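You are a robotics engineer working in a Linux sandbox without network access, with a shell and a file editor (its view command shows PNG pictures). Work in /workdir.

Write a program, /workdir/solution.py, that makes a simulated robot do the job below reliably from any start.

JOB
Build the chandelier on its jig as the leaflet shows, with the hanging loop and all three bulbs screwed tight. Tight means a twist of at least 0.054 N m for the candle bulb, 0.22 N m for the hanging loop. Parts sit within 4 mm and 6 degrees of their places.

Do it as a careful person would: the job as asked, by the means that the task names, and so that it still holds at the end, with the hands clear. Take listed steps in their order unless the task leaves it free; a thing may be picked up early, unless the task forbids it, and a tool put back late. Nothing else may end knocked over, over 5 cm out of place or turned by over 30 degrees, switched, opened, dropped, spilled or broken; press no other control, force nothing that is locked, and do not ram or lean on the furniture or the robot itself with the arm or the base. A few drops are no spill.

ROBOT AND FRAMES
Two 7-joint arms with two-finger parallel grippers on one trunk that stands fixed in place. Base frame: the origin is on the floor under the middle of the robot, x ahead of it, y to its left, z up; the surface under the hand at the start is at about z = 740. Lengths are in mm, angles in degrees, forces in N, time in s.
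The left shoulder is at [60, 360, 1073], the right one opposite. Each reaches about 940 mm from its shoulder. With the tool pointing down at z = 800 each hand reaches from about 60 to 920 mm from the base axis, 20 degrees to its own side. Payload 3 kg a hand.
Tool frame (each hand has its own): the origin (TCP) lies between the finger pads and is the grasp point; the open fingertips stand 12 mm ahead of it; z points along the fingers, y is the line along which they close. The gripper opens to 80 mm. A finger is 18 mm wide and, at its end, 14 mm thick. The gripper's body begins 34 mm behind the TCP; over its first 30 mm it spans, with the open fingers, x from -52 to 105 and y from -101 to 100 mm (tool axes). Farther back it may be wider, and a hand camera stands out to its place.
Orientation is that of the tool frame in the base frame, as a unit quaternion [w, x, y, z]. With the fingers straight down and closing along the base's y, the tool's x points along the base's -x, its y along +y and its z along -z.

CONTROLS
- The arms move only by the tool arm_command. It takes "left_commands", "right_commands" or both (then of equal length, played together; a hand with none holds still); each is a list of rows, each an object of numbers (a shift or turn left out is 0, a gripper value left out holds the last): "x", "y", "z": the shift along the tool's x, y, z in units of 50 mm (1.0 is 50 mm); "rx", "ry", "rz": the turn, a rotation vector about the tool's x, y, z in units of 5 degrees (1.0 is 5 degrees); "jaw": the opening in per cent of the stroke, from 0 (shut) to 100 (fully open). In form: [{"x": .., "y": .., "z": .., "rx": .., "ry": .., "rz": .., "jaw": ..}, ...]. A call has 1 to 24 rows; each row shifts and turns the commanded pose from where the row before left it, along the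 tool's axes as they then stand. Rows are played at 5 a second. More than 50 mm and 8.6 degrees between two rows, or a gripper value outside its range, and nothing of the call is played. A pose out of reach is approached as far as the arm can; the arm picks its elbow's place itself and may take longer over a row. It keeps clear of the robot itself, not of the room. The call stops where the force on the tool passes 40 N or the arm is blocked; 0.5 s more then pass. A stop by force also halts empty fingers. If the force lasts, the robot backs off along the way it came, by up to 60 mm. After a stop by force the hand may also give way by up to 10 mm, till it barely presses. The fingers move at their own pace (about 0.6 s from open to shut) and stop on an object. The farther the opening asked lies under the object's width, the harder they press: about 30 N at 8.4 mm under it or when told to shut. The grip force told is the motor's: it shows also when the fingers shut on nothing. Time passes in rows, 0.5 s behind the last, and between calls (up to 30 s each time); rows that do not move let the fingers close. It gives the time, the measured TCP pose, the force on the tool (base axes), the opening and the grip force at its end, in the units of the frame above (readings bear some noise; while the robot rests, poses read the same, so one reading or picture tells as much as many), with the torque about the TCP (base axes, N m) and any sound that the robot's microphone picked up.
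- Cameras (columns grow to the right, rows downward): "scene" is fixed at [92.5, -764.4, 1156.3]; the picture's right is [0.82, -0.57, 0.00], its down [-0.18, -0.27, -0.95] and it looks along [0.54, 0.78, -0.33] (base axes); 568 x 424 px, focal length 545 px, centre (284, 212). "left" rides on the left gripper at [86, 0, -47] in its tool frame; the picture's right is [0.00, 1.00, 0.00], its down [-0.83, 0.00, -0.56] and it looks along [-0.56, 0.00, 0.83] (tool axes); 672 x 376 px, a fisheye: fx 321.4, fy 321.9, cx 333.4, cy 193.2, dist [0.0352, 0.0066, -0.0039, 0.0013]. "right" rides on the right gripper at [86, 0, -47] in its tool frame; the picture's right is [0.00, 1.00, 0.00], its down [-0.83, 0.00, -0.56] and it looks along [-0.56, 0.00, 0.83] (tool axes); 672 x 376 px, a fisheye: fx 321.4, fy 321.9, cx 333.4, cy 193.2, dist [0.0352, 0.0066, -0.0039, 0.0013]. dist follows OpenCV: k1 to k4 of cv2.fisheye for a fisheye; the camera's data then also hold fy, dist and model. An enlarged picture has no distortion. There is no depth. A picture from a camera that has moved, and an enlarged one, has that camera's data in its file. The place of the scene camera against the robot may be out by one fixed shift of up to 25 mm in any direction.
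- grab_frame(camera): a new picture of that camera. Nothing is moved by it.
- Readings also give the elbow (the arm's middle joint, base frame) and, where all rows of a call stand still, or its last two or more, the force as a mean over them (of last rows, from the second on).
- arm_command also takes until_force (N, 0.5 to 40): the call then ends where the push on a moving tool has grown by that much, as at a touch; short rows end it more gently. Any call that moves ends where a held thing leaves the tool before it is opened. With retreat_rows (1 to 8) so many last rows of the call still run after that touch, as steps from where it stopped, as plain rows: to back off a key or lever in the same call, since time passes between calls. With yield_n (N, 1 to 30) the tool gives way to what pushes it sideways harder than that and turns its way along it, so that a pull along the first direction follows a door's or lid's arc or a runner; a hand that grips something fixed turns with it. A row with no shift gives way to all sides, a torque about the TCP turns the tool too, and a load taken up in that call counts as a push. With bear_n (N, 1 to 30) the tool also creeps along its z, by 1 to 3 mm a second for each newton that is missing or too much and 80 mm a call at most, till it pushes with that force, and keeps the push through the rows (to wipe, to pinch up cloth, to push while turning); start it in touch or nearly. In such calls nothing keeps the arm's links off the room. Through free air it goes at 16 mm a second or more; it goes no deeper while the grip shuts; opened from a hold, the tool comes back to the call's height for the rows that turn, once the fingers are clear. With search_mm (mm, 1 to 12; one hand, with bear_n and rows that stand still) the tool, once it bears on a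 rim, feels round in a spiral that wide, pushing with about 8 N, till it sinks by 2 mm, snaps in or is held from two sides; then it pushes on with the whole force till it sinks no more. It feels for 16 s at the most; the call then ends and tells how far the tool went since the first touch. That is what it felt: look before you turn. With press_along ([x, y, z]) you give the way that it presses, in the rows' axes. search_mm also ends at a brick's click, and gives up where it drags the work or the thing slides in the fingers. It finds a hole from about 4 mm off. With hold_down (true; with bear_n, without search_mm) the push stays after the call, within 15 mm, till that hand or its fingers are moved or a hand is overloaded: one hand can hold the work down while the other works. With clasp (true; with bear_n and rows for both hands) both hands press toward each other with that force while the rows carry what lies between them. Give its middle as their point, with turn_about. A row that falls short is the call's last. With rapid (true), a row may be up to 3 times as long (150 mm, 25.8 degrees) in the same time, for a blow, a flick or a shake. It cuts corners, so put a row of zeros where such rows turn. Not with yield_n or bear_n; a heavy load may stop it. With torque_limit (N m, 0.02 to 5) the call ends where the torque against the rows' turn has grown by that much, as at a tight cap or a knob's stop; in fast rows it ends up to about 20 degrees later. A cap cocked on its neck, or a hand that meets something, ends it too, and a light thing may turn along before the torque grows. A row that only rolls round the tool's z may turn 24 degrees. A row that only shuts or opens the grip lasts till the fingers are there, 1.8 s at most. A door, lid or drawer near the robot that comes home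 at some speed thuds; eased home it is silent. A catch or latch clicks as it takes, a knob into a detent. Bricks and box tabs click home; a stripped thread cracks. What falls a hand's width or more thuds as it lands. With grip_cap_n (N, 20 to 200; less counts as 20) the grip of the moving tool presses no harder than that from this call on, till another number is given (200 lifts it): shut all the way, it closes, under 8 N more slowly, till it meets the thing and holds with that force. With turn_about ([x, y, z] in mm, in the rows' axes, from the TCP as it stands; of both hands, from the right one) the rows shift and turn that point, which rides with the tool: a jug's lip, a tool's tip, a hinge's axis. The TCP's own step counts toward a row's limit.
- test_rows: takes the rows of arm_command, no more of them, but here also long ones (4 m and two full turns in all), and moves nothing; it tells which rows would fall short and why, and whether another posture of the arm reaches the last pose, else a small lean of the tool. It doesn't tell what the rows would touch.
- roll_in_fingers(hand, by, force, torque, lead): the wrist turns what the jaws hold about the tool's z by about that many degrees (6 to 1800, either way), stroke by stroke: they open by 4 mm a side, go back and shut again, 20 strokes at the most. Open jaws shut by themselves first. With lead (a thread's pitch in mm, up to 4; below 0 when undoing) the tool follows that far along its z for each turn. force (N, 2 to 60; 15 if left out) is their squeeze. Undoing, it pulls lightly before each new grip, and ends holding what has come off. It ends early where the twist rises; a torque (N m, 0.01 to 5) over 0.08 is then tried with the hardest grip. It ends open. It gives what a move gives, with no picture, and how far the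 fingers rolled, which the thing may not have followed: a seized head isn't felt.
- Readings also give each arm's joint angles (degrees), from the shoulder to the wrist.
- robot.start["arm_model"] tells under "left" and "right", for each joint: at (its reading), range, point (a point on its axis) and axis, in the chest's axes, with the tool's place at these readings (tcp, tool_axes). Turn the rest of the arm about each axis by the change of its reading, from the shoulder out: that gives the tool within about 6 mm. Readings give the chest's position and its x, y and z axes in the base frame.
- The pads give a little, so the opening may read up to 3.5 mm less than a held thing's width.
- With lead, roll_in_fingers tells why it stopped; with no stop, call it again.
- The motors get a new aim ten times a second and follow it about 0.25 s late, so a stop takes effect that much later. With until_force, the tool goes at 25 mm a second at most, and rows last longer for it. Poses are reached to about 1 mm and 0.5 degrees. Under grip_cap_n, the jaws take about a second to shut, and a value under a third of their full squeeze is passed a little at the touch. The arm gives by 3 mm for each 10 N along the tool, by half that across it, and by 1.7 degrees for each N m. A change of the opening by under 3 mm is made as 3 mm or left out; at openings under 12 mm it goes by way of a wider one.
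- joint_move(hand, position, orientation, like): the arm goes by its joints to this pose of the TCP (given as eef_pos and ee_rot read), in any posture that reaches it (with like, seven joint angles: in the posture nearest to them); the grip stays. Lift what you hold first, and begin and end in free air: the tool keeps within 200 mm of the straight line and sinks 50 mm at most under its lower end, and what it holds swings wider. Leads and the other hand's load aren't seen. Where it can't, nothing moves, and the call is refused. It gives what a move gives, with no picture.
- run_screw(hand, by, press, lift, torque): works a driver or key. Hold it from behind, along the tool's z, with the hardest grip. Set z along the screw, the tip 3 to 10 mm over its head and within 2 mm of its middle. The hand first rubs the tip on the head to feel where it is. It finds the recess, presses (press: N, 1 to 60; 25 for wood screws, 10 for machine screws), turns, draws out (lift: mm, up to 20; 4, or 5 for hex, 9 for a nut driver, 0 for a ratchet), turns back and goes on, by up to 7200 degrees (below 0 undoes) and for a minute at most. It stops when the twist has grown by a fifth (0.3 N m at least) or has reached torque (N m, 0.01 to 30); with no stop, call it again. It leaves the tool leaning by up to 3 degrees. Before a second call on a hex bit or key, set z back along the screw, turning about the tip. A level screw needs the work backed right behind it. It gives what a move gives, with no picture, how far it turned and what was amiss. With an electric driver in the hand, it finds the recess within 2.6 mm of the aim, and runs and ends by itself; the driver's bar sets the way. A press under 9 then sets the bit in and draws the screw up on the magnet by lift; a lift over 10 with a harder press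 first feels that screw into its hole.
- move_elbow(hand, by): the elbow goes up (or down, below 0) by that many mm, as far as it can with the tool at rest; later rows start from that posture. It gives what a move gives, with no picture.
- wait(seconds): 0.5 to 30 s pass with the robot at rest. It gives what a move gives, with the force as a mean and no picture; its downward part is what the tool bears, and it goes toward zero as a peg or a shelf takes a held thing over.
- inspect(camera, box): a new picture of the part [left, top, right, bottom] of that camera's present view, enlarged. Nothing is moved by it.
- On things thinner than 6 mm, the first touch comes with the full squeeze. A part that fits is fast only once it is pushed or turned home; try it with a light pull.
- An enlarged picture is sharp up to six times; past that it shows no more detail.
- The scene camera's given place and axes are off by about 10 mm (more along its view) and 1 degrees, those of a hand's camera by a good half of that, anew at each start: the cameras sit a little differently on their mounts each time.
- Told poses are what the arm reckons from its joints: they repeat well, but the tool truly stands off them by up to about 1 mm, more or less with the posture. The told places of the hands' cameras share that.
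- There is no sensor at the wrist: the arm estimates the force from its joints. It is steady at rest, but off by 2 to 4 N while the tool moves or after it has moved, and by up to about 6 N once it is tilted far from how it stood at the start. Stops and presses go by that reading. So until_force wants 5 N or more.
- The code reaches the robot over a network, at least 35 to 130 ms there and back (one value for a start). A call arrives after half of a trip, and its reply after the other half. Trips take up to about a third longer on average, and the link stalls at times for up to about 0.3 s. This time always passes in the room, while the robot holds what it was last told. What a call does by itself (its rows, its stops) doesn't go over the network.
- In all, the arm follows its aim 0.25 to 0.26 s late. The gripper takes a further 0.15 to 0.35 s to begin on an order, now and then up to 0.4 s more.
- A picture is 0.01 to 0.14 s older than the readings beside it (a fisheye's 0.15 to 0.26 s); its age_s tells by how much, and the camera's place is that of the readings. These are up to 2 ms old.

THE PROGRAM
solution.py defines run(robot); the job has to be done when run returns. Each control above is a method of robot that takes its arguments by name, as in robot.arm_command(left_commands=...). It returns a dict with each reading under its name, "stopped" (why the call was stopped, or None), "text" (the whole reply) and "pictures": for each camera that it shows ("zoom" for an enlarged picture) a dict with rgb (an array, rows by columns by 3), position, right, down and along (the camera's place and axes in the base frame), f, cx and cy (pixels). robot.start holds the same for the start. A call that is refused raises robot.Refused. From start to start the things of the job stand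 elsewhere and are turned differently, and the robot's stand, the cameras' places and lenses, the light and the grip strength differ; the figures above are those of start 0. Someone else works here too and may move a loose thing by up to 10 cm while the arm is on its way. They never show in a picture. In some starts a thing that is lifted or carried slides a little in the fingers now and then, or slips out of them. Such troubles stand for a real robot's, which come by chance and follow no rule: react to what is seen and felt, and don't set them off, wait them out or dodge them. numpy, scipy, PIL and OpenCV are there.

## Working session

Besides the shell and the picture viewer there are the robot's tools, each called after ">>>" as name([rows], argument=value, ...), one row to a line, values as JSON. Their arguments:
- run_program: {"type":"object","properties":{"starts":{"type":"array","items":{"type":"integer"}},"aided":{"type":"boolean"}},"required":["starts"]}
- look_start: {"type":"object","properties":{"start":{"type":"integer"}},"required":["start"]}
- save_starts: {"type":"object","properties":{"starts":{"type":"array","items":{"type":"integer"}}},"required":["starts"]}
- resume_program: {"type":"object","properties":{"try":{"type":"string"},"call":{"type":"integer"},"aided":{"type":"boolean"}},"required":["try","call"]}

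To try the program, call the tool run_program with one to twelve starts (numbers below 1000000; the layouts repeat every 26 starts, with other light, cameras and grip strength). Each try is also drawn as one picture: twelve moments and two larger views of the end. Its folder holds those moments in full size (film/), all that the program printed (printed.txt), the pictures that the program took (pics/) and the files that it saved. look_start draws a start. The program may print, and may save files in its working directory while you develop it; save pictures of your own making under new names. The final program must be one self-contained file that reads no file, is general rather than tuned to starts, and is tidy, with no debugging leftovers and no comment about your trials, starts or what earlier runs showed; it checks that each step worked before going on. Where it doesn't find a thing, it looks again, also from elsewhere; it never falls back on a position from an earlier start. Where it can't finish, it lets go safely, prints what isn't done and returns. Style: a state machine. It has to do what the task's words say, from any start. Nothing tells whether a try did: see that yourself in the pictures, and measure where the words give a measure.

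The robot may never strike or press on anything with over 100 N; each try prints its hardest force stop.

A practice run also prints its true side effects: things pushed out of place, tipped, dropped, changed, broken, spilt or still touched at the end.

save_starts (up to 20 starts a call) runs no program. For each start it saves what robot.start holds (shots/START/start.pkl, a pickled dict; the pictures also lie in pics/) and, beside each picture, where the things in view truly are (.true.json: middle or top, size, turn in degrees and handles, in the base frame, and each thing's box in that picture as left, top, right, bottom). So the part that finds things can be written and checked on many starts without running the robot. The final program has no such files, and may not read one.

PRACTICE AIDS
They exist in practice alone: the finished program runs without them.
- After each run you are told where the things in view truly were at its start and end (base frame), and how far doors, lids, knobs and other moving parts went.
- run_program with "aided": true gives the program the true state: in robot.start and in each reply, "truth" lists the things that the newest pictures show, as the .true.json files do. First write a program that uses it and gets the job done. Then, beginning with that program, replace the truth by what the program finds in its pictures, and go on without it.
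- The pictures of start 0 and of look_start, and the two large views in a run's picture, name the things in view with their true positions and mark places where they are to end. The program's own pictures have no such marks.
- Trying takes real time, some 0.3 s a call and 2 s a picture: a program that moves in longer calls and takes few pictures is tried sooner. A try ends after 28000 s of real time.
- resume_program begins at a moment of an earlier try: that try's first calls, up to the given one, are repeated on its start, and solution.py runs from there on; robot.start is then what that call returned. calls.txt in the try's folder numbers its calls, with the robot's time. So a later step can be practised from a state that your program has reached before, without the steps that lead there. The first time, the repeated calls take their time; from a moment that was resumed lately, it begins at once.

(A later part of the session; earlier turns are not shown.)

```bash
cd /workdir; cat src/g_calibration.py src/g_survey.py; cat tmp/dev.py tmp/full.py
```

```text
# ---------------------------------------------------------------------------------------------
# Finding the jig and calibrating the cameras on it
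# ---------------------------------------------------------------------------------------------

HUB_MARKS = np.array([(*corner, HUB_TOP) for corner in HEXAGON.polygon] + [(0, 0, STEM_TOP)])
CALIBRATION_STANCES = ((50, 15), (0, -8), (0, 22), (-50, 5), (-90, 30), (-140, 15), (-180, 34))
ROUGH_SPREAD = (12, 12, 12, 2, 2, 2)
LOOKOUTS = ((380, -30), (260, -30), (380, -280), (380, 60))


def grid(xs, ys, step):
    lines = np.arange(*xs, step), np.arange(*ys, step), [TABLE]
    return np.stack(np.meshgrid(*lines), -1).reshape(-1, 3)


def stance_over(arm, point, height, azimuth, tilt):
    """A tool pose, `height` over the table, that looks at the point; it leans as far as it must."""
    about = np.cross(UP, heading(bearing(arm.shoulder - point)))
    for lean in (0, 8, 16, 24, 32):
        rotation = turn(lean * about) @ tool_rotation(azimuth, tilt)
        camera = Pose(R=rotation) * CAMERA
        distance = (point[2] - TABLE - height - camera.p[2]) / camera.axis[2]
        stance = Pose(point - distance * camera.axis - camera.p, rotation)
        if camera.axis[2] < -0.6 and arm.strain([stance])[0] < 2.5:
            return stance
    return None


def visit(shop, arm, point, height, azimuth, tilt):
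    """Points the camera at the point, if the arm can; tells whether it does."""
    stance = stance_over(arm, point, height, azimuth, tilt)
    if stance is None:
        return False
    try:
        shop.travel(arm, stance.shifted(UP * shop.headroom(arm, stance)))
    except StepFailed:
        return False
    arm.settle()
    return True


def best_match(shape, rests, places, views, step, spread):
    scores = scan(shape, rests, places, views, step)
    rest, place = np.unravel_index(scores.argmax(), scores.shape)
    guess = rests[rest].shifted(places[place])
    return fit_shape(shape, views, guess, spread, search=step)


def find_jig(shop):
    arm = shop.arms[1]
    rests = [Pose(R=rot_z(yaw)) for yaw in range(-88, 90, 8)]
    places = grid((330, 850), (-330, 330), 6)
    for lookout in (None, *LOOKOUTS):
        if lookout:
            shop.travel(arm, Pose((*lookout, TABLE + 350), tool_rotation(180)))
        fit = best_match(SHAPES["jig"], rests, places, [arm.frame()], 6, [6, 6, 6, 1, 1, 5])
        if fit.score > 0.6:
            shop.hub = Thing("hub", fit.pose)
            shop.things = [shop.hub]
            return
    raise CannotFinish("the jig was not found")


def pad_marks(frames, width):
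    """The outer front corners of the dark finger pads: their places, and where they are seen."""
    view = frames[0]
    picture = np.max([frame.rgb.mean(2, np.float32) for frame in frames], 0)
    corners = np.array([(9.2, side * (width / 2 + 9.5), 10.2) for side in (-1, 1)])
    ahead, outward = np.mgrid[-17:17:0.1, -17:17:0.1]
    seen = []
    for corner in corners:
        offsets = np.stack([0 * ahead, np.sign(corner[1]) * outward, ahead], -1)
        uv = view.project(view.tool(corner + offsets))
        front, flank = np.gradient(ndimage.gaussian_filter(sample(picture, uv), 3.5))
        response = (np.maximum(ndimage.uniform_filter1d(flank, 90, 0, origin=44), 0) ** 0.5
                    * np.maximum(ndimage.uniform_filter1d(front, 60, 1, origin=29), 0))
        response[np.hypot(ahead, outward) > 8] = 0
        seen.append(uv[np.unravel_index(response.argmax(), response.shape)])
    return view, view.tool(corners), np.array(seen)


def rough_mount(views, hub):
    """The camera's shift along its view that lets the jig's outline fit best."""
    def score(mount):
        for view in views:
            view.pose = view.told * mount
        return sum(fit_shape(SHAPES["jig"], [view], hub, ROUGH_SPREAD, search=30).score
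                   for view in views)

    return max((Pose(UP * depth) for depth in (0, -11, 11, -22, 22)), key=score)


def adjust(views, mount, hub, shape, spread, search=0.0, pads=None):
    """The camera's mount and the hub's pose that agree best with all the views."""
    marks = []
    for view in views:
        view.pose = view.told * mount
        fit = fit_shape(shape, [view], hub, spread, search=search)
        if fit.score > 0.45:
            marks.append((view, view.project(fit.pose(HUB_MARKS))))
    if len(marks) < 4:
        raise StepFailed("too few good views of the jig")

    def gaps(change):
        moved = hub * small_pose(change[6:])
        found = [turn_of(moved.R)[:2]]
        pairs = [(view, moved(HUB_MARKS), seen) for view, seen in marks]
        for view, points, seen in pairs + ([pads] if pads else []):
            view.pose = view.told * mount * small_pose(change[:6])
            found.append((view.project(points) - seen).ravel() * 300 / view.f)
        return np.concatenate(found)

    change = least_squares(gaps, np.zeros(12), loss="soft_l1").x
    return mount * small_pose(change[:6]), hub * small_pose(change[6:])


def facing_pockets(hub, views):
    """The hub's pose, turned so that its x points along a pocket."""
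    def brightness(pose):
        pockets = pose([POCKET_RADIUS * heading(a) + HUB_TOP * UP for a in (0, 120, 240)])
        return sum(float(sample(view.rgb, view.project(pockets)).sum()) for view in views)

    return min((hub * Pose(R=rot_z(yaw)) for yaw in (0, 60)), key=brightness)


def calibrate(shop, arm):
    """Finds how the camera sits on the hand, and how far the arm's readings are off."""
    hub, views, frames = shop.hub.pose, [], []
    for azimuth, tilt in CALIBRATION_STANCES:
        if visit(shop, arm, hub((0, 0, 110)), 320, 180 + arm.side * azimuth, tilt):
            views.append(arm.zoom(hub(HUB_MARKS), 45))
            frames.append(arm.frame())
    mount, hub = adjust(views, rough_mount(views[:3], hub), hub, SHAPES["jig"], ROUGH_SPREAD, 30)
    for _ in range(2):
        frames[0].pose = frames[0].told * mount
        mount, hub = adjust(views, mount, hub, SHAPES["hub"], [2, 2, 2, 0.5, 0.5, 0.5],
                            pads=pad_marks(frames, arm.width))
    hub = facing_pockets(hub, views)
    if not shop.other(arm).calibrated:
        shop.hub.pose = Pose((*hub.p[:2], TABLE), rot_z(bearing(hub.R[:, 0])))
    error = hub.p - shop.hub.pose.p
    arm.mount, arm.bias, arm.calibrated = mount, arm.bias + error, True
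    arm.aim = arm.pose
    for frame in frames:
        frame.pose, frame.tool = (frame.told * mount).shifted(-error), frame.tool.shifted(-error)
    return frames
# ---------------------------------------------------------------------------------------------
# Finding the parts and what else stands on the table
# ---------------------------------------------------------------------------------------------

# How a thing looks: how many there are, its material and a point that shows it, its ways of
# resting (as laid out, and after a fall), how finely it is searched for, and the least score.
Look = namedtuple("Look", "count material probe laid fallen step sure", defaults=(3, 0.47))


def turned_round(tipped, step, span=360):
    return [rot_z(yaw) @ tipped for yaw in range(-span // 2, span // 2, step)]


UPRIGHT, TIPPED = [np.eye(3)], turned_round(rot_y(90), 10, 180)
LOOKS = {
    "leaflet": Look(1, None, (0, 0, 0), turned_round(np.eye(3), 2, 64), [], 9, 0.55),
    "arm": Look(3, "black", (0, 0, 70), turned_round(np.eye(3), 20),
                turned_round(rot_x(90), 8) + turned_round(rot_x(-90), 8), 4, 0.35),
    "strip": Look(1, "wood", (0, 0, 15), turned_round(np.eye(3), 5, 180), [], 5),
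    "cover": Look(1, "black", (0, 0, 16), UPRIGHT, []),
    "cup": Look(3, "brass", (19, 0, 2), UPRIGHT, []),
    "collar": Look(1, "brass", (0, 0, 12), UPRIGHT, TIPPED),
    "column": Look(1, "black", (0, 0, 37), UPRIGHT, TIPPED),
    "loop": Look(1, "black", (0, 0, 16), turned_round(rot_y(107), 15), UPRIGHT),
    "bulb": Look(3, "white", (0, 0, 42), turned_round(rot_y(95), 15), []),
    "sleeve": Look(3, "cream", (0, 0, 25), UPRIGHT, TIPPED),
    "shade": Look(3, "cream", (0, 0, 55), UPRIGHT, TIPPED, 3, 0.42),
}
TURNED_PARTS = ("arm", "loop")
RACK_REST = 8.0


def is_upright(pose):
    return pose.axis[2] > 0.9


def nearest_rest(kind, rotation):
    """The way of resting that a part which is put down like this comes to."""
    yaws = (bearing(rotation[:, 0]), bearing(rotation[:, 2]))
    rests = [rot_z(yaws[0])] if rotation[2, 2] > 0.9 else []
    rests += [rot_z(yaws[1] - bearing(rest[:, 2])) @ rest
              for rest in LOOKS[kind].laid + LOOKS[kind].fallen if rest[2, 2] < 0.9]
    return max(rests, key=lambda rest: (rest * rotation).sum(), default=rot_z(yaws[0]))


def resting(kind, rotation):
    """The thing's pose when it rests on z = 0 in this way, with its probe over the origin."""
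    probe = rotation @ LOOKS[kind].probe
    if rotation[2, 2] > 0.9:
        height = RACK_REST if kind == "arm" else 0.0
    else:
        height = -(SHAPES[kind].surface(2.5) @ rotation.T)[:, 2].min()
    return Pose((-probe[0], -probe[1], height), rotation)


def likely_places(kind, rest, places, views):
    """The places where most of the views show the thing's material."""
    if LOOKS[kind].material is None:
        return places[places[:, 0] > places[:, 0].mean()]
    probes = places + rest(LOOKS[kind].probe)
    votes = np.zeros(len(places))
    for view in views:
        uv = view.project(probes)
        shown = view.shows(uv) & (np.linalg.norm(probes - view.pose.p, axis=1) < 620)
        votes += shown * (view.shows_material(LOOKS[kind].material, uv) - 0.45)
    return places[votes > 0.6]


def refit(shop, thing, views, slack):
    """Fits a thing that rests on the table to the views, from a guess up to `slack` mm off."""
    middle = thing.pose(thing.shape.middle)
    if not is_upright(thing.pose):
        spread = [slack, slack, 1.5, 5, 5, 8]
    else:
        spread = [slack, slack, 0.7, 0, 0, 0 if LOOKS[thing.kind].laid is UPRIGHT else 6]
    return fit_shape(thing.shape, nearest_views(views, middle, 6), thing.pose, spread, Pose(middle),
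                     shop.around(thing), slack)


def find(shop, kind, count, views, places, fallen=False):
    """Up to `count` things of a kind at these places of the table; the clearest come first."""
    look, found = LOOKS[kind], []
    places = places[shop.is_bare(places)]
    for rotations in (look.laid, look.fallen if fallen else []):
        rests = [resting(kind, rotation) for rotation in rotations]
        likely = likely_places(kind, rests[0], places, views) if rests else []
        if len(likely):
            scores = scan(SHAPES[kind], rests, likely, views, look.step)
            for _ in range(count + 2):
                rest, place = np.unravel_index(scores.argmax(), scores.shape)
                if scores[rest, place] > 0.12:
                    guess = Thing(kind, rests[rest].shifted(likely[place]))
                    found.append(refit(shop, guess, views, look.step))
                    scores[:, np.linalg.norm(likely - likely[place], axis=1) < 25] = 0
    things = []
    for fit in sorted(found, key=lambda fit: -fit.score):
        apart = all(flat_distance(fit.pose(look.probe), thing.pose(look.probe)) > 30
                    for thing in things)
        if fit.score > look.sure and apart:
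            things.append(Thing(kind, fit.pose))
    return things[:count]


def add_rack(shop):
    """The rack stands under the three arms."""
    arms = [arm.pose for arm in shop.of_kind("arm")]
    if len(arms) == 3 and not shop.of_kind("rack"):
        middle = np.mean([pose.p for pose in arms], 0)
        facing = bearing(sum(pose.R[:, 0] for pose in arms))
        shop.things.append(Thing("rack", Pose((*middle[:2], TABLE), rot_z(facing))))


def table_places(shop, step):
    x, y, _ = shop.hub.pose.p
    return grid((x - 280, x + 400), (y - 660, y + 620), step)


def overview(shop, arm, shift=0.0, azimuth=180.0):
    """Pictures of this arm's half of the table."""
    frames = []
    for ahead, aside in ((150, 0), (150, 220), (150, 440), (-130, 440), (-130, 220)):
        point = shop.hub.pose.p + vec(ahead + shift, arm.side * (aside - abs(shift)), 0)
        if visit(shop, arm, point, 330, azimuth, 22):
            frames.append(arm.frame())
    return frames


def look_round(shop, place):
    """Pictures of a place of the table from several sides, by the nearer arm if it can."""
    frames = []
    for arm in sorted(shop.arms, key=lambda arm: flat_distance(arm.shoulder, place)):
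        for azimuth in (180, 110, 250, 50, 310):
            if len(frames) < 4 and visit(shop, arm, place, 230, azimuth, 15):
                frames.append(arm.frame())
    return frames


def check_neighbours(shop, views, place):
    """Measures the loose parts near a place anew, and forgets those that are no longer there."""
    for part in shop.loose():
        if flat_distance(part.pose.p, place) < 150:
            fit = refit(shop, part, views, 4)
            if fit.score > LOOKS[part.kind].sure:
                part.pose = fit.pose
            elif fit.score:
                shop.things.remove(part)


def find_on_seat(shop, seat, views):
    """A part that has dropped on to its seat, or part of the way, if the views show one."""
    likeness = Thing(seat.kind, seat.goal)
    near = nearest_views(views, likeness.pose(likeness.shape.middle), 4)
    fit = max((fit_shape(likeness.shape, near, seat.goal.shifted(UP * height), [1, 1, 3, 2, 2, 2],
                         None, shop.around(likeness)) for height in np.arange(0, seat.depth + 3, 6)),
              key=lambda fit: fit.score)
    return Thing(seat.kind, fit.pose) if fit.score > 0.5 else None


def take_stock(shop, views, fallen, near=None):
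    """Adds what the views show of the things not yet known; returns the kinds still missing."""
    for kind, look in LOOKS.items():
        missing = look.count - len(shop.of_kind(kind))
        if missing and (near is None or kind not in FIXTURES):
            places = table_places(shop, look.step)
            if near is not None:
                places = places[np.linalg.norm(places - near, axis=1) < 220]
            shop.things += find(shop, kind, missing, views, places, fallen)
            add_rack(shop)
            shop.arms[0].settle()
    return [kind for kind, look in LOOKS.items() if len(shop.of_kind(kind)) < look.count]

# ---- development harness ----
import pickle, os, time, traceback, sys
np.set_printoptions(suppress=True, precision=1, linewidth=200)
LOG = open('dev.txt', 'w') if __name__ != 'offline' else sys.stdout
def log(*a):
    print(*a, file=LOG); LOG.flush()
COUNT = [0]
TRUTH = {}
class Spy:
    def __init__(s, robot):
        s.r = robot; s.start = robot.start; s.Refused = robot.Refused; s.calls = open('calls_dev.txt', 'w')
    def __getattr__(s, name):
        def f(**k):
            t = time.time()
            try:
                r = getattr(s.r, name)(**k)
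            except s.r.Refused as e:
                print('REFUSED', name, e, file=s.calls); s.calls.flush(); raise
            COUNT[0] += 1
            h = k.get('hand') or k.get('camera') or ('left' if 'left_commands' in k else 'right')
            o = {a: (len(b) if a.endswith('commands') else b) for a, b in k.items()}
            if h + '_eef_pos' in r and name not in ('inspect', 'grab_frame', 'test_rows'):
                print(COUNT[0], '%.1f' % r['time'], name, o, 'p', np.array(r[h + '_eef_pos']), 'F', np.array(r[h + '_force']), 'M', r[h + '_moment'], 'w', r[h + '_grip_width'], r[h + '_finger_force'], r['stopped'],
                      '|', ' '.join(l for l in r['text'].split('\n') if not l.startswith(('left_', 'right_', 'time', 'chest'))) [:400], '%.1fs' % (time.time() - t), file=s.calls)
            else:
                print(COUNT[0], name, o, r['text'][:200].replace('\n', ' ') if name == 'test_rows' else '', '%.1fs' % (time.time() - t), file=s.calls)
            s.calls.flush()
            if r.get('truth') is not None: TRUTH['now'] = r['truth']
            return r
        return f
_view = Arm.view
def _keep(self, data):
    v = _view(self, data)
    z = dict(data, hand=self.name, tool=(v.tool.p, v.tool.R), width=self.width, bias=self.bias, mount=(self.mount.p, self.mount.R), truth=TRUTH.get('now'), n=COUNT[0])
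    z['jpg'] = cv2.imencode('.png', z.pop('rgb')[:, :, ::-1])[1]
    os.makedirs('v', exist_ok=True) if False else None
    pickle.dump(z, open('v%04d.pkl' % COUNT[0], 'wb'))
    v.n = COUNT[0]
    return v
Arm.view = _keep
_fit = fit_shape
FITS = []
def fit_shape(shape, views, guess, spread, frame=None, others=(), search=0.0):
    f = _fit(shape, views, guess, spread, frame, others, search)
    name = next((k for k, s in SHAPES.items() if s is shape), '?')
    ns = [getattr(v, 'n', 0) for v in views]
    log('   fit', name, ns, 'at', f.pose.p, 'd', f.pose.p - guess.p, 'r', turn_of(f.pose.R @ guess.R.T), 'score %.2f' % f.score)
    FITS.append((name, ns, (guess.p, guess.R), (f.pose.p, f.pose.R), f.score))
    pickle.dump(FITS, open('fits.pkl', 'wb'))
    return f
def _state(self):
    s=self.shop
    return dict(things=[(t.kind,t.pose.p,t.pose.R) for t in s.things],seats=[(s.things.index(x.part) if x.part in s.things else None,x.done) for x in s.seats],
      arms=[((a.mount.p,a.mount.R),a.bias,a.parked,a.lane) for a in s.arms],area=s.area.points if s.area else None,call=COUNT[0]+BASE[0],start={k:v for k,v in START.items()})
BASE=[0]; START={}
def _wrap(name):
    f=getattr(Builder,name)
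    def g(self):
        rd=self.shop.arms[0].readings
        if name=='plan':
            pickle.dump(_state(self),open('st%04d.pkl'%(COUNT[0]+BASE[0]),'wb'))
        log('##',name,'call',COUNT[0]+BASE[0],'t',rd['time'],self.seat.kind if self.seat else '',('TROUBLE: %s'%self.trouble)[:260] if name in('recover','give_up') else '')
        if name=='recover': print('R',COUNT[0]+BASE[0],self.failed.name,self.seat.kind if self.seat else '',str(self.trouble)[:60])
        r=f(self)
        if name=='plan' and r is State.FETCH:
            p=self.move; log('   PLAN',p.part.kind,p.part.pose.p,p.arm.name,'az %.0f tilt %.0f'%(bearing(p.tool.R[:,0]),angle_between(p.tool.axis,-UP)),p.hold,p.placer.name,p.spot.p if p.spot else 'seat','%.1f'%p.cost)
        if name=='calibrate':
            for a in self.shop.arms: log('CAL',a.name,a.mount.p,turn_of(a.mount.R).round(2).tolist(),a.bias,self.shop.hub.pose.p)
        if name=='survey' and not os.path.exists('stock.pkl'): pickle.dump([(t.kind,t.pose.p,t.pose.R) for t in self.shop.things],open('stock.pkl','wb'))
        if name in('insert','screw','fetch','hand_over','put_aside'): tr(self.move.part.kind if self.move else self.seat.kind)
        return r
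    setattr(Builder,name,g)
for _s in State:
    if _s is not State.END: _wrap(_s.name.lower())
def tr(name):
    t=TRUTH.get('now') or []
    t=t['things'] if isinstance(t,dict) else t
    if t: log('   truth',[(x['centre'],x['yaw'],x['tilt']) for x in t if name in x['name']])
def run(robot):
    spy=Spy(robot); st=None
    if 'arm_model' not in robot.start or 'left' not in robot.start.get('pictures',{}) or robot.start['time']>0:
        st=pickle.load(open(open('/workdir/tmp/resume.txt').read().strip(),'rb'))
        spy.start=dict(robot.start,**st['start']); BASE[0]=COUNT[0]=st['call']; BASE[0]=0
    START.update(arm_model=spy.start['arm_model'],pictures={h:dict(spy.start['pictures'][h],rgb=np.zeros((376,672,0),np.uint8)) for h in HANDS})
    b=Builder(spy); s=b.shop
    try:
        if st:
            s.things=[Thing(k,Pose(p,R)) for k,p,R in st['things']]; s.hub=s.of_kind('hub')[0]; s.lay_out(); s.area=Delaunay(st['area'])
            for x,(i,d) in zip(s.seats,st['seats']): x.part,x.done=(None if i is None else s.things[i]),d
            for a,(m,bias,parked,lane) in zip(s.arms,st['arms']): a.mount,a.bias,a.parked,a.lane,a.calibrated=Pose(*m),bias,parked,lane,True; a.aim=a.pose
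            b.find_jig=lambda:State.PLAN
        b.run()
        log('## END',s.arms[0].readings['time'],time.process_time())
    except Exception: log(traceback.format_exc()); print('EXC')
```

```bash
cd /workdir; cat src/h_planning.py
```

```text
# ---------------------------------------------------------------------------------------------
# Planning: which hand takes which part, how, and where to
# ---------------------------------------------------------------------------------------------

# Where a part is held: the height on its axis, and its width there. A standing part is held by
# its top. A lying one is held near its foot to be passed on. To be put aside it may also be held
# askew, by so many degrees.
Hold = namedtuple("Hold", "height width")
TOP_HOLDS = {"arm": Hold(101, 17), "cover": Hold(33.5, 24), "column": Hold(71, 22),
             "collar": Hold(14, 36), "loop": Hold(33, 34), "cup": Hold(15, 60),
             "sleeve": Hold(42, 25), "bulb": Hold(42, 32), "shade": Hold(96, 54)}
FOOT_HOLDS = {"arm": Hold(68, 17), "column": Hold(30, 22), "loop": Hold(7, 25),
              "sleeve": Hold(12, 25), "bulb": Hold(6, 11), "shade": Hold(55, 54)}
ASIDE_HOLDS = {"bulb": {Hold(42, 32): (0,), Hold(41, 35): (20, -20, 40, -40), Hold(32, 64): (90,)},
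               "loop": {Hold(7, 25): (0,), Hold(33, 34): (0, 15, -15, 30, -30), Hold(25, 50): (90,)}}
AZIMUTHS = range(360, 0, -10)
TILTS = (0, 10, -10, 20, -20, 30, -30, 45)
DEEPEST_CONTACT = 7.0

# A grasp: tool poses for one hold with their costs, and the grips in which it leads to the seat.
Grasp = namedtuple("Grasp", "hold tools costs grips")
Choice = namedtuple("Choice", "cost tool drop", defaults=(np.inf, None, 0.0))
# A plan: `arm` takes `part` at `tool`, and `placer` brings it in `grip` to a seat or to a spot.
Plan = namedtuple("Plan", "cost part arm hold tool placer grip spot",
                  defaults=(np.inf, *[None] * 7))


def opening_for(hold):
    return min(hold.width + 18, STROKE)


def tilt_cost(tilt):
    return 0.07 * abs(tilt) + 0.002 * tilt ** 2


def best_of(costs, tools, drops=None):
    best = int(np.argmin(costs))
    return Choice(costs[best], tools[best], 0.0 if drops is None else drops[best])


def lowest_fingertip(rotation, width):
    corners = np.array(list(product((-9.5, 9.5), (-width / 2 - 14, width / 2 + 14), [12])))
    return (corners @ rotation[2]).min()


@lru_cache(maxsize=None)
def top_grip(kind, azimuth, tilt):
    """The pose, in the tool's frame, of a part that is held by its top."""
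    rotation = tool_rotation(azimuth, tilt)
    height = max(TOP_HOLDS[kind].height, 2.5 - lowest_fingertip(rotation, 0))
    return Pose(UP * height, rotation).inverse()


def rising_way(tool):
    """The most upward direction that stays midway between the fingers."""
    return across(UP, tool.R[:, 1])


def top_grasps(part):
    kind, stand = part.kind, Pose(part.pose.p, rot_z(bearing(part.pose.R[:, 0])))
    groups = [(AZIMUTHS, 0)] if kind != "loop" else [((0, 180), 0)]
    if kind == "arm":
        groups = [([side + skew], abs(skew) / 8) for side in (90, 270) for skew in (0, 30, -30, 60, -60)]
    for tilt, (azimuths, cost) in product(TILTS, groups):
        tools = [stand * top_grip(kind, azimuth, tilt).inverse() for azimuth in azimuths]
        yield Grasp(TOP_HOLDS[kind], tools, np.full(len(tools), cost + tilt_cost(tilt)),
                    [top_grip(kind, azimuths[0], tilt)])


def side_grasp(part, hold, skews, flips, tilts, grips):
    """Tool poses round a lying part, each as deep as the table allows or a little higher."""
    centre, tools, costs = part.pose(UP * hold.height), [], []
    for skew, flip, tilt, lean in product(skews, flips, tilts, (0, 12, -12, 24, -24)):
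        azimuth = bearing(-part.pose.axis) + skew + flip
        tool = Pose(centre, turn(lean * heading(azimuth)) @ tool_rotation(azimuth, tilt))
        way = rising_way(tool)
        least = (TABLE + 2 - centre[2] - lowest_fingertip(tool.R, opening_for(hold))) / way[2]
        for rise in np.arange(max(least, 0), DEEPEST_CONTACT, 3):
            tools.append(tool.shifted(way * rise))
            costs.append(tilt_cost(tilt) + 2 * tilt_cost(lean) + min(abs(skew) / 6, 6) + 0.1 * rise ** 2)
    return Grasp(hold, tools, np.array(costs), grips)


def grasps(part):
    kind = part.kind
    if is_upright(part.pose):
        return list(top_grasps(part))
    if kind not in FOOT_HOLDS:
        return []
    under = 90 * round(bearing(-part.pose.R[2]) / 90) if kind == "arm" else 0
    taken = [top_grip(kind, under, tilt) for tilt in (0, 10)]
    found = [side_grasp(part, FOOT_HOLDS[kind], [0], [0], (0, -12, -24), taken)]
    found += [side_grasp(part, hold, skews, (0, 180), (0, 15, -15, 30, -30), [])
              for hold, skews in ASIDE_HOLDS.get(kind, {FOOT_HOLDS[kind]: (0,)}).items()]
    return [grasp for grasp in found if grasp.tools]


def free_turns(costs):
    """For each step of a clockwise round, how many steps on from it are roomy as well."""
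    ahead = np.array([np.roll(costs < 8, -step) for step in range(len(costs))])
    return np.maximum(np.cumprod(ahead, 0).sum(0) - 1, 0)


class Scene:
    """The table as it is or as it will be, for costing the hand's poses."""

    def __init__(self, shop, things, seat=None):
        self.shop, self.seat = shop, seat
        self.relief = Relief(TABLE, [thing.surface(2.5) for thing in things])
        self.seatings = {}
        if seat:
            under = [thing for thing in things if flat_distance(thing.pose.p, seat.goal.p) < 6]
            self.under = Relief(0, [thing.surface(2) for thing in under])
            self.around = Relief(TABLE, [thing.surface(2.5) for thing in things if thing not in under])

    def holding(self, arm, hold, tools, costs=0.0):
        """The best of these tool poses for taking a part up or putting it down."""
        costs = costs + self.relief.crowding(arm, tools, hand_surface(opening_for(hold)))
        raised = [tool.shifted(UP * (TALLEST_PART + 25)) for tool in tools]
        return best_of(costs + 0.2 * arm.strain(raised), tools)

    def setting(self, arm, hold, grip, spot):
        """The best tool pose for putting a part down at the spot."""
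        turns = AZIMUTHS if is_upright(spot) and hold is not TOP_HOLDS["arm"] else [0]
        return self.holding(arm, hold, [spot * Pose(R=rot_z(yaw)) * grip.inverse() for yaw in turns])

    def seating(self, arm, grip):
        """The best tool pose for the part in its seat, and how far short of it to let go."""
        if (arm, grip) not in self.seatings:
            seat, surface = self.seat, hand_surface(opening_for(TOP_HOLDS[self.seat.kind]))
            tools = [seat.goal * Pose(R=rot_z(azimuth)) * grip.inverse()
                     for azimuth in ([0] if seat.kind == "arm" else AZIMUTHS)]
            drops = np.maximum(self.under.lifts(arm, tools, surface, 3), 0)
            lowest = [tool.shifted(UP * drop) for tool, drop in zip(tools, drops)]
            costs = self.around.crowding(arm, lowest, surface)
            if seat.thread:
                costs = costs + 60 / (1 + free_turns(costs))
            costs += 0.2 * drops + 0.2 * arm.strain([tool.shifted(UP * (seat.depth + 45))
                                                           for tool in tools])
            costs[drops > np.clip(seat.depth - 25, 0, 30)] = np.inf
            self.seatings[arm, grip] = best_of(costs, tools, drops)
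        return self.seatings[arm, grip]

    def pick(self, part, arms=None):
        """The best plan for just taking the part up."""
        best = Plan()
        for grasp, arm in product(grasps(part), arms or self.shop.arms):
            if grasp.costs.min() + 1 < best.cost:
                pick = self.holding(arm, *grasp[:3])
                if pick.cost < best.cost:
                    best = Plan(pick.cost, part, arm, grasp.hold, pick.tool, arm)
        return best

    def delivery(self, part):
        """The best plan for bringing the part straight to the seat."""
        best = Plan()
        for grasp, arm in product(grasps(part), self.shop.arms):
            placer = arm if is_upright(part.pose) else self.shop.other(arm)
            for grip in grasp.grips if grasp.costs.min() + 2 < best.cost else ():
                onward = self.seating(placer, grip).cost
                if grasp.costs.min() + onward < best.cost:
                    pick = self.holding(arm, *grasp[:3])
                    if pick.cost + onward < best.cost:
                        best = Plan(pick.cost + onward, part, arm, grasp.hold, pick.tool, placer, grip)
        return best


class Planner:
    """Chooses the next move: a part to its seat, or a part out of the way or within reach."""
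    MOST_MOVES = 4

    def __init__(self, shop):
        self.shop = shop
        self.verdicts = {}
        self.moves = Counter()

    def next_plan(self, seat):
        parts = [part for part in self.shop.loose() if part.kind == seat.kind]
        awkward = [part for part in self.shop.loose() if part not in parts and self.in_the_way(part)]
        plan = next((plan for plan in self.options(seat, parts, awkward) if plan.part), None)
        if plan is None:
            raise CannotFinish(f"no hand can bring a {seat.kind} to its place")
        self.moves[plan.part] += plan.spot is not None
        return plan

    def options(self, seat, parts, awkward):
        """Plans in the order of preference: roomy ones before those that pass close by things."""
        limits = (TIGHT, 3 * TIGHT)
        for limit, part in product(limits, awkward):
            yield self.removal(part, limit)
        direct = min((self.scene([part], seat).delivery(part) for part in parts),
                     key=lambda plan: plan.cost)
        for limit in limits:
            if direct.cost < limit:
                yield direct
            for part in parts:
                yield self.unblocking(part, Scene.delivery, limit, seat)
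            for part in parts:
                yield self.removal(part, limit)

    def scene(self, without, seat=None):
        return Scene(self.shop, self.shop.standing(*without), seat)

    def open_seats(self, kind):
        return [seat for seat in self.shop.seats if seat.kind == kind and not seat.done]

    def built_before(self, seat):
        """The fixtures, and the chandelier as it stands when this seat's turn comes."""
        earlier = self.shop.seats[:self.shop.seats.index(seat)]
        fixtures = [thing for thing in self.shop.things if thing.kind in FIXTURES]
        return fixtures + [each.thing for each in earlier]

    def in_the_way(self, part):
        """Whether the growing chandelier would touch the part, or shut the hands out from it."""
        if self.verdicts.get(part, [None])[0] is not part.pose:
            whole = Relief(TABLE, [seat.thing.surface(2.5) for seat in self.shop.seats])
            later = Scene(self.shop, self.built_before(self.open_seats(part.kind)[-1]))
            covered = whole.over(part.surface(6), 9).max() > TABLE
            self.verdicts[part] = part.pose, covered or later.pick(part).cost >= TIGHT
        return self.verdicts[part][1]

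    def removal(self, part, limit):
        """A plan that puts the part aside or else, first, a neighbour that hinders this."""
        plan = self.putting_aside(part, limit)
        return plan if plan.part else self.unblocking(part, Scene.pick, limit)

    def unblocking(self, part, attempt, limit, seat=None):
        """A plan that puts aside a neighbour which hinders the attempt."""
        places = [part.pose.p, seat.goal.p] if seat else [part.pose.p]

        def works_without(things):
            return attempt(self.scene([part, *things], seat), part).cost < limit

        def distance(thing):
            return min(flat_distance(thing.pose.p, place) for place in places)

        near = sorted((thing for thing in self.shop.loose() if thing is not part and distance(thing) < 230),
                      key=lambda thing: distance(thing) - thing.surface(8)[:, 2].max())
        if works_without([]) or not works_without(near):
            return Plan()
        for thing in list(near[::-1]):
            if works_without([other for other in near if other is not thing]):
                near.remove(thing)
        plans = (self.putting_aside(thing, limit, places) for thing in near)
        return next((plan for plan in plans if plan.part), Plan())

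    def spots(self, part, pose, avoid=()):
        """Free spots of the table for a part that rests in this pose, with costs; best first."""
        shop = self.shop
        places = table_places(shop, 25)
        places = places[shop.area.find_simplex(places[:, :2]) >= 0]
        taken = shop.standing(part) + [seat.thing for seat in shop.seats]
        room = cKDTree(np.concatenate([thing.surface(8)[:, :2] for thing in taken]))
        size = np.ptp(pose(part.shape.surface(8))[:, :2], axis=0).max() / 2
        gaps = room.query(places[:, :2])[0] - size
        for place in avoid:
            gaps = np.minimum(gaps, np.linalg.norm((places - place)[:, :2], axis=1) - size - 130)
        shifts = (places - pose(part.shape.middle)) * (1, 1, 0)
        costs = 0.12 * np.maximum(110 - gaps, 0) + np.linalg.norm(shifts, axis=1) / 200
        return [(costs[i], pose.shifted(shifts[i])) for i in np.argsort(costs) if gaps[i] > 25]

    def putting_aside(self, part, limit, avoid=()):
        """The best plan that leaves the part where it can later be fetched from."""
        if self.moves[part] >= self.MOST_MOVES or (part.kind == "arm" and is_upright(part.pose)):
            return Plan()
        now, seats = self.scene([part]), self.open_seats(part.kind)
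        seat = seats[0] if seats[0] is self.shop.next_seat() else seats[-1]
        picks = [plan for arm in self.shop.arms if (plan := now.pick(part, [arm])).cost < limit]
        waiting = [each.kind for each in self.shop.seats[self.shop.seats.index(seat):]]
        others = [thing for thing in self.shop.loose() if thing.kind in waiting and thing is not part]
        later = Scene(self.shop, self.built_before(seat) + others, seat)
        best = Plan()
        for cost, spot in self.spots(part, part.pose, avoid) if picks else ():
            if cost + 12 > best.cost:
                break
            for yaw, plan in product([0] if is_upright(part.pose) else range(0, 360, 30), picks):
                turned = spot.turned(rot_z(yaw), spot(part.shape.middle))
                grip = plan.tool.inverse() * part.pose
                there = plan.cost + now.setting(plan.arm, plan.hold, grip, turned).cost
                if there < limit and cost + there + 2 < best.cost:
                    onward = later.delivery(Thing(part.kind, turned)).cost
                    if onward < limit and cost + there + onward < best.cost:
                        best = plan._replace(cost=cost + there + onward, spot=turned)
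        return best
```

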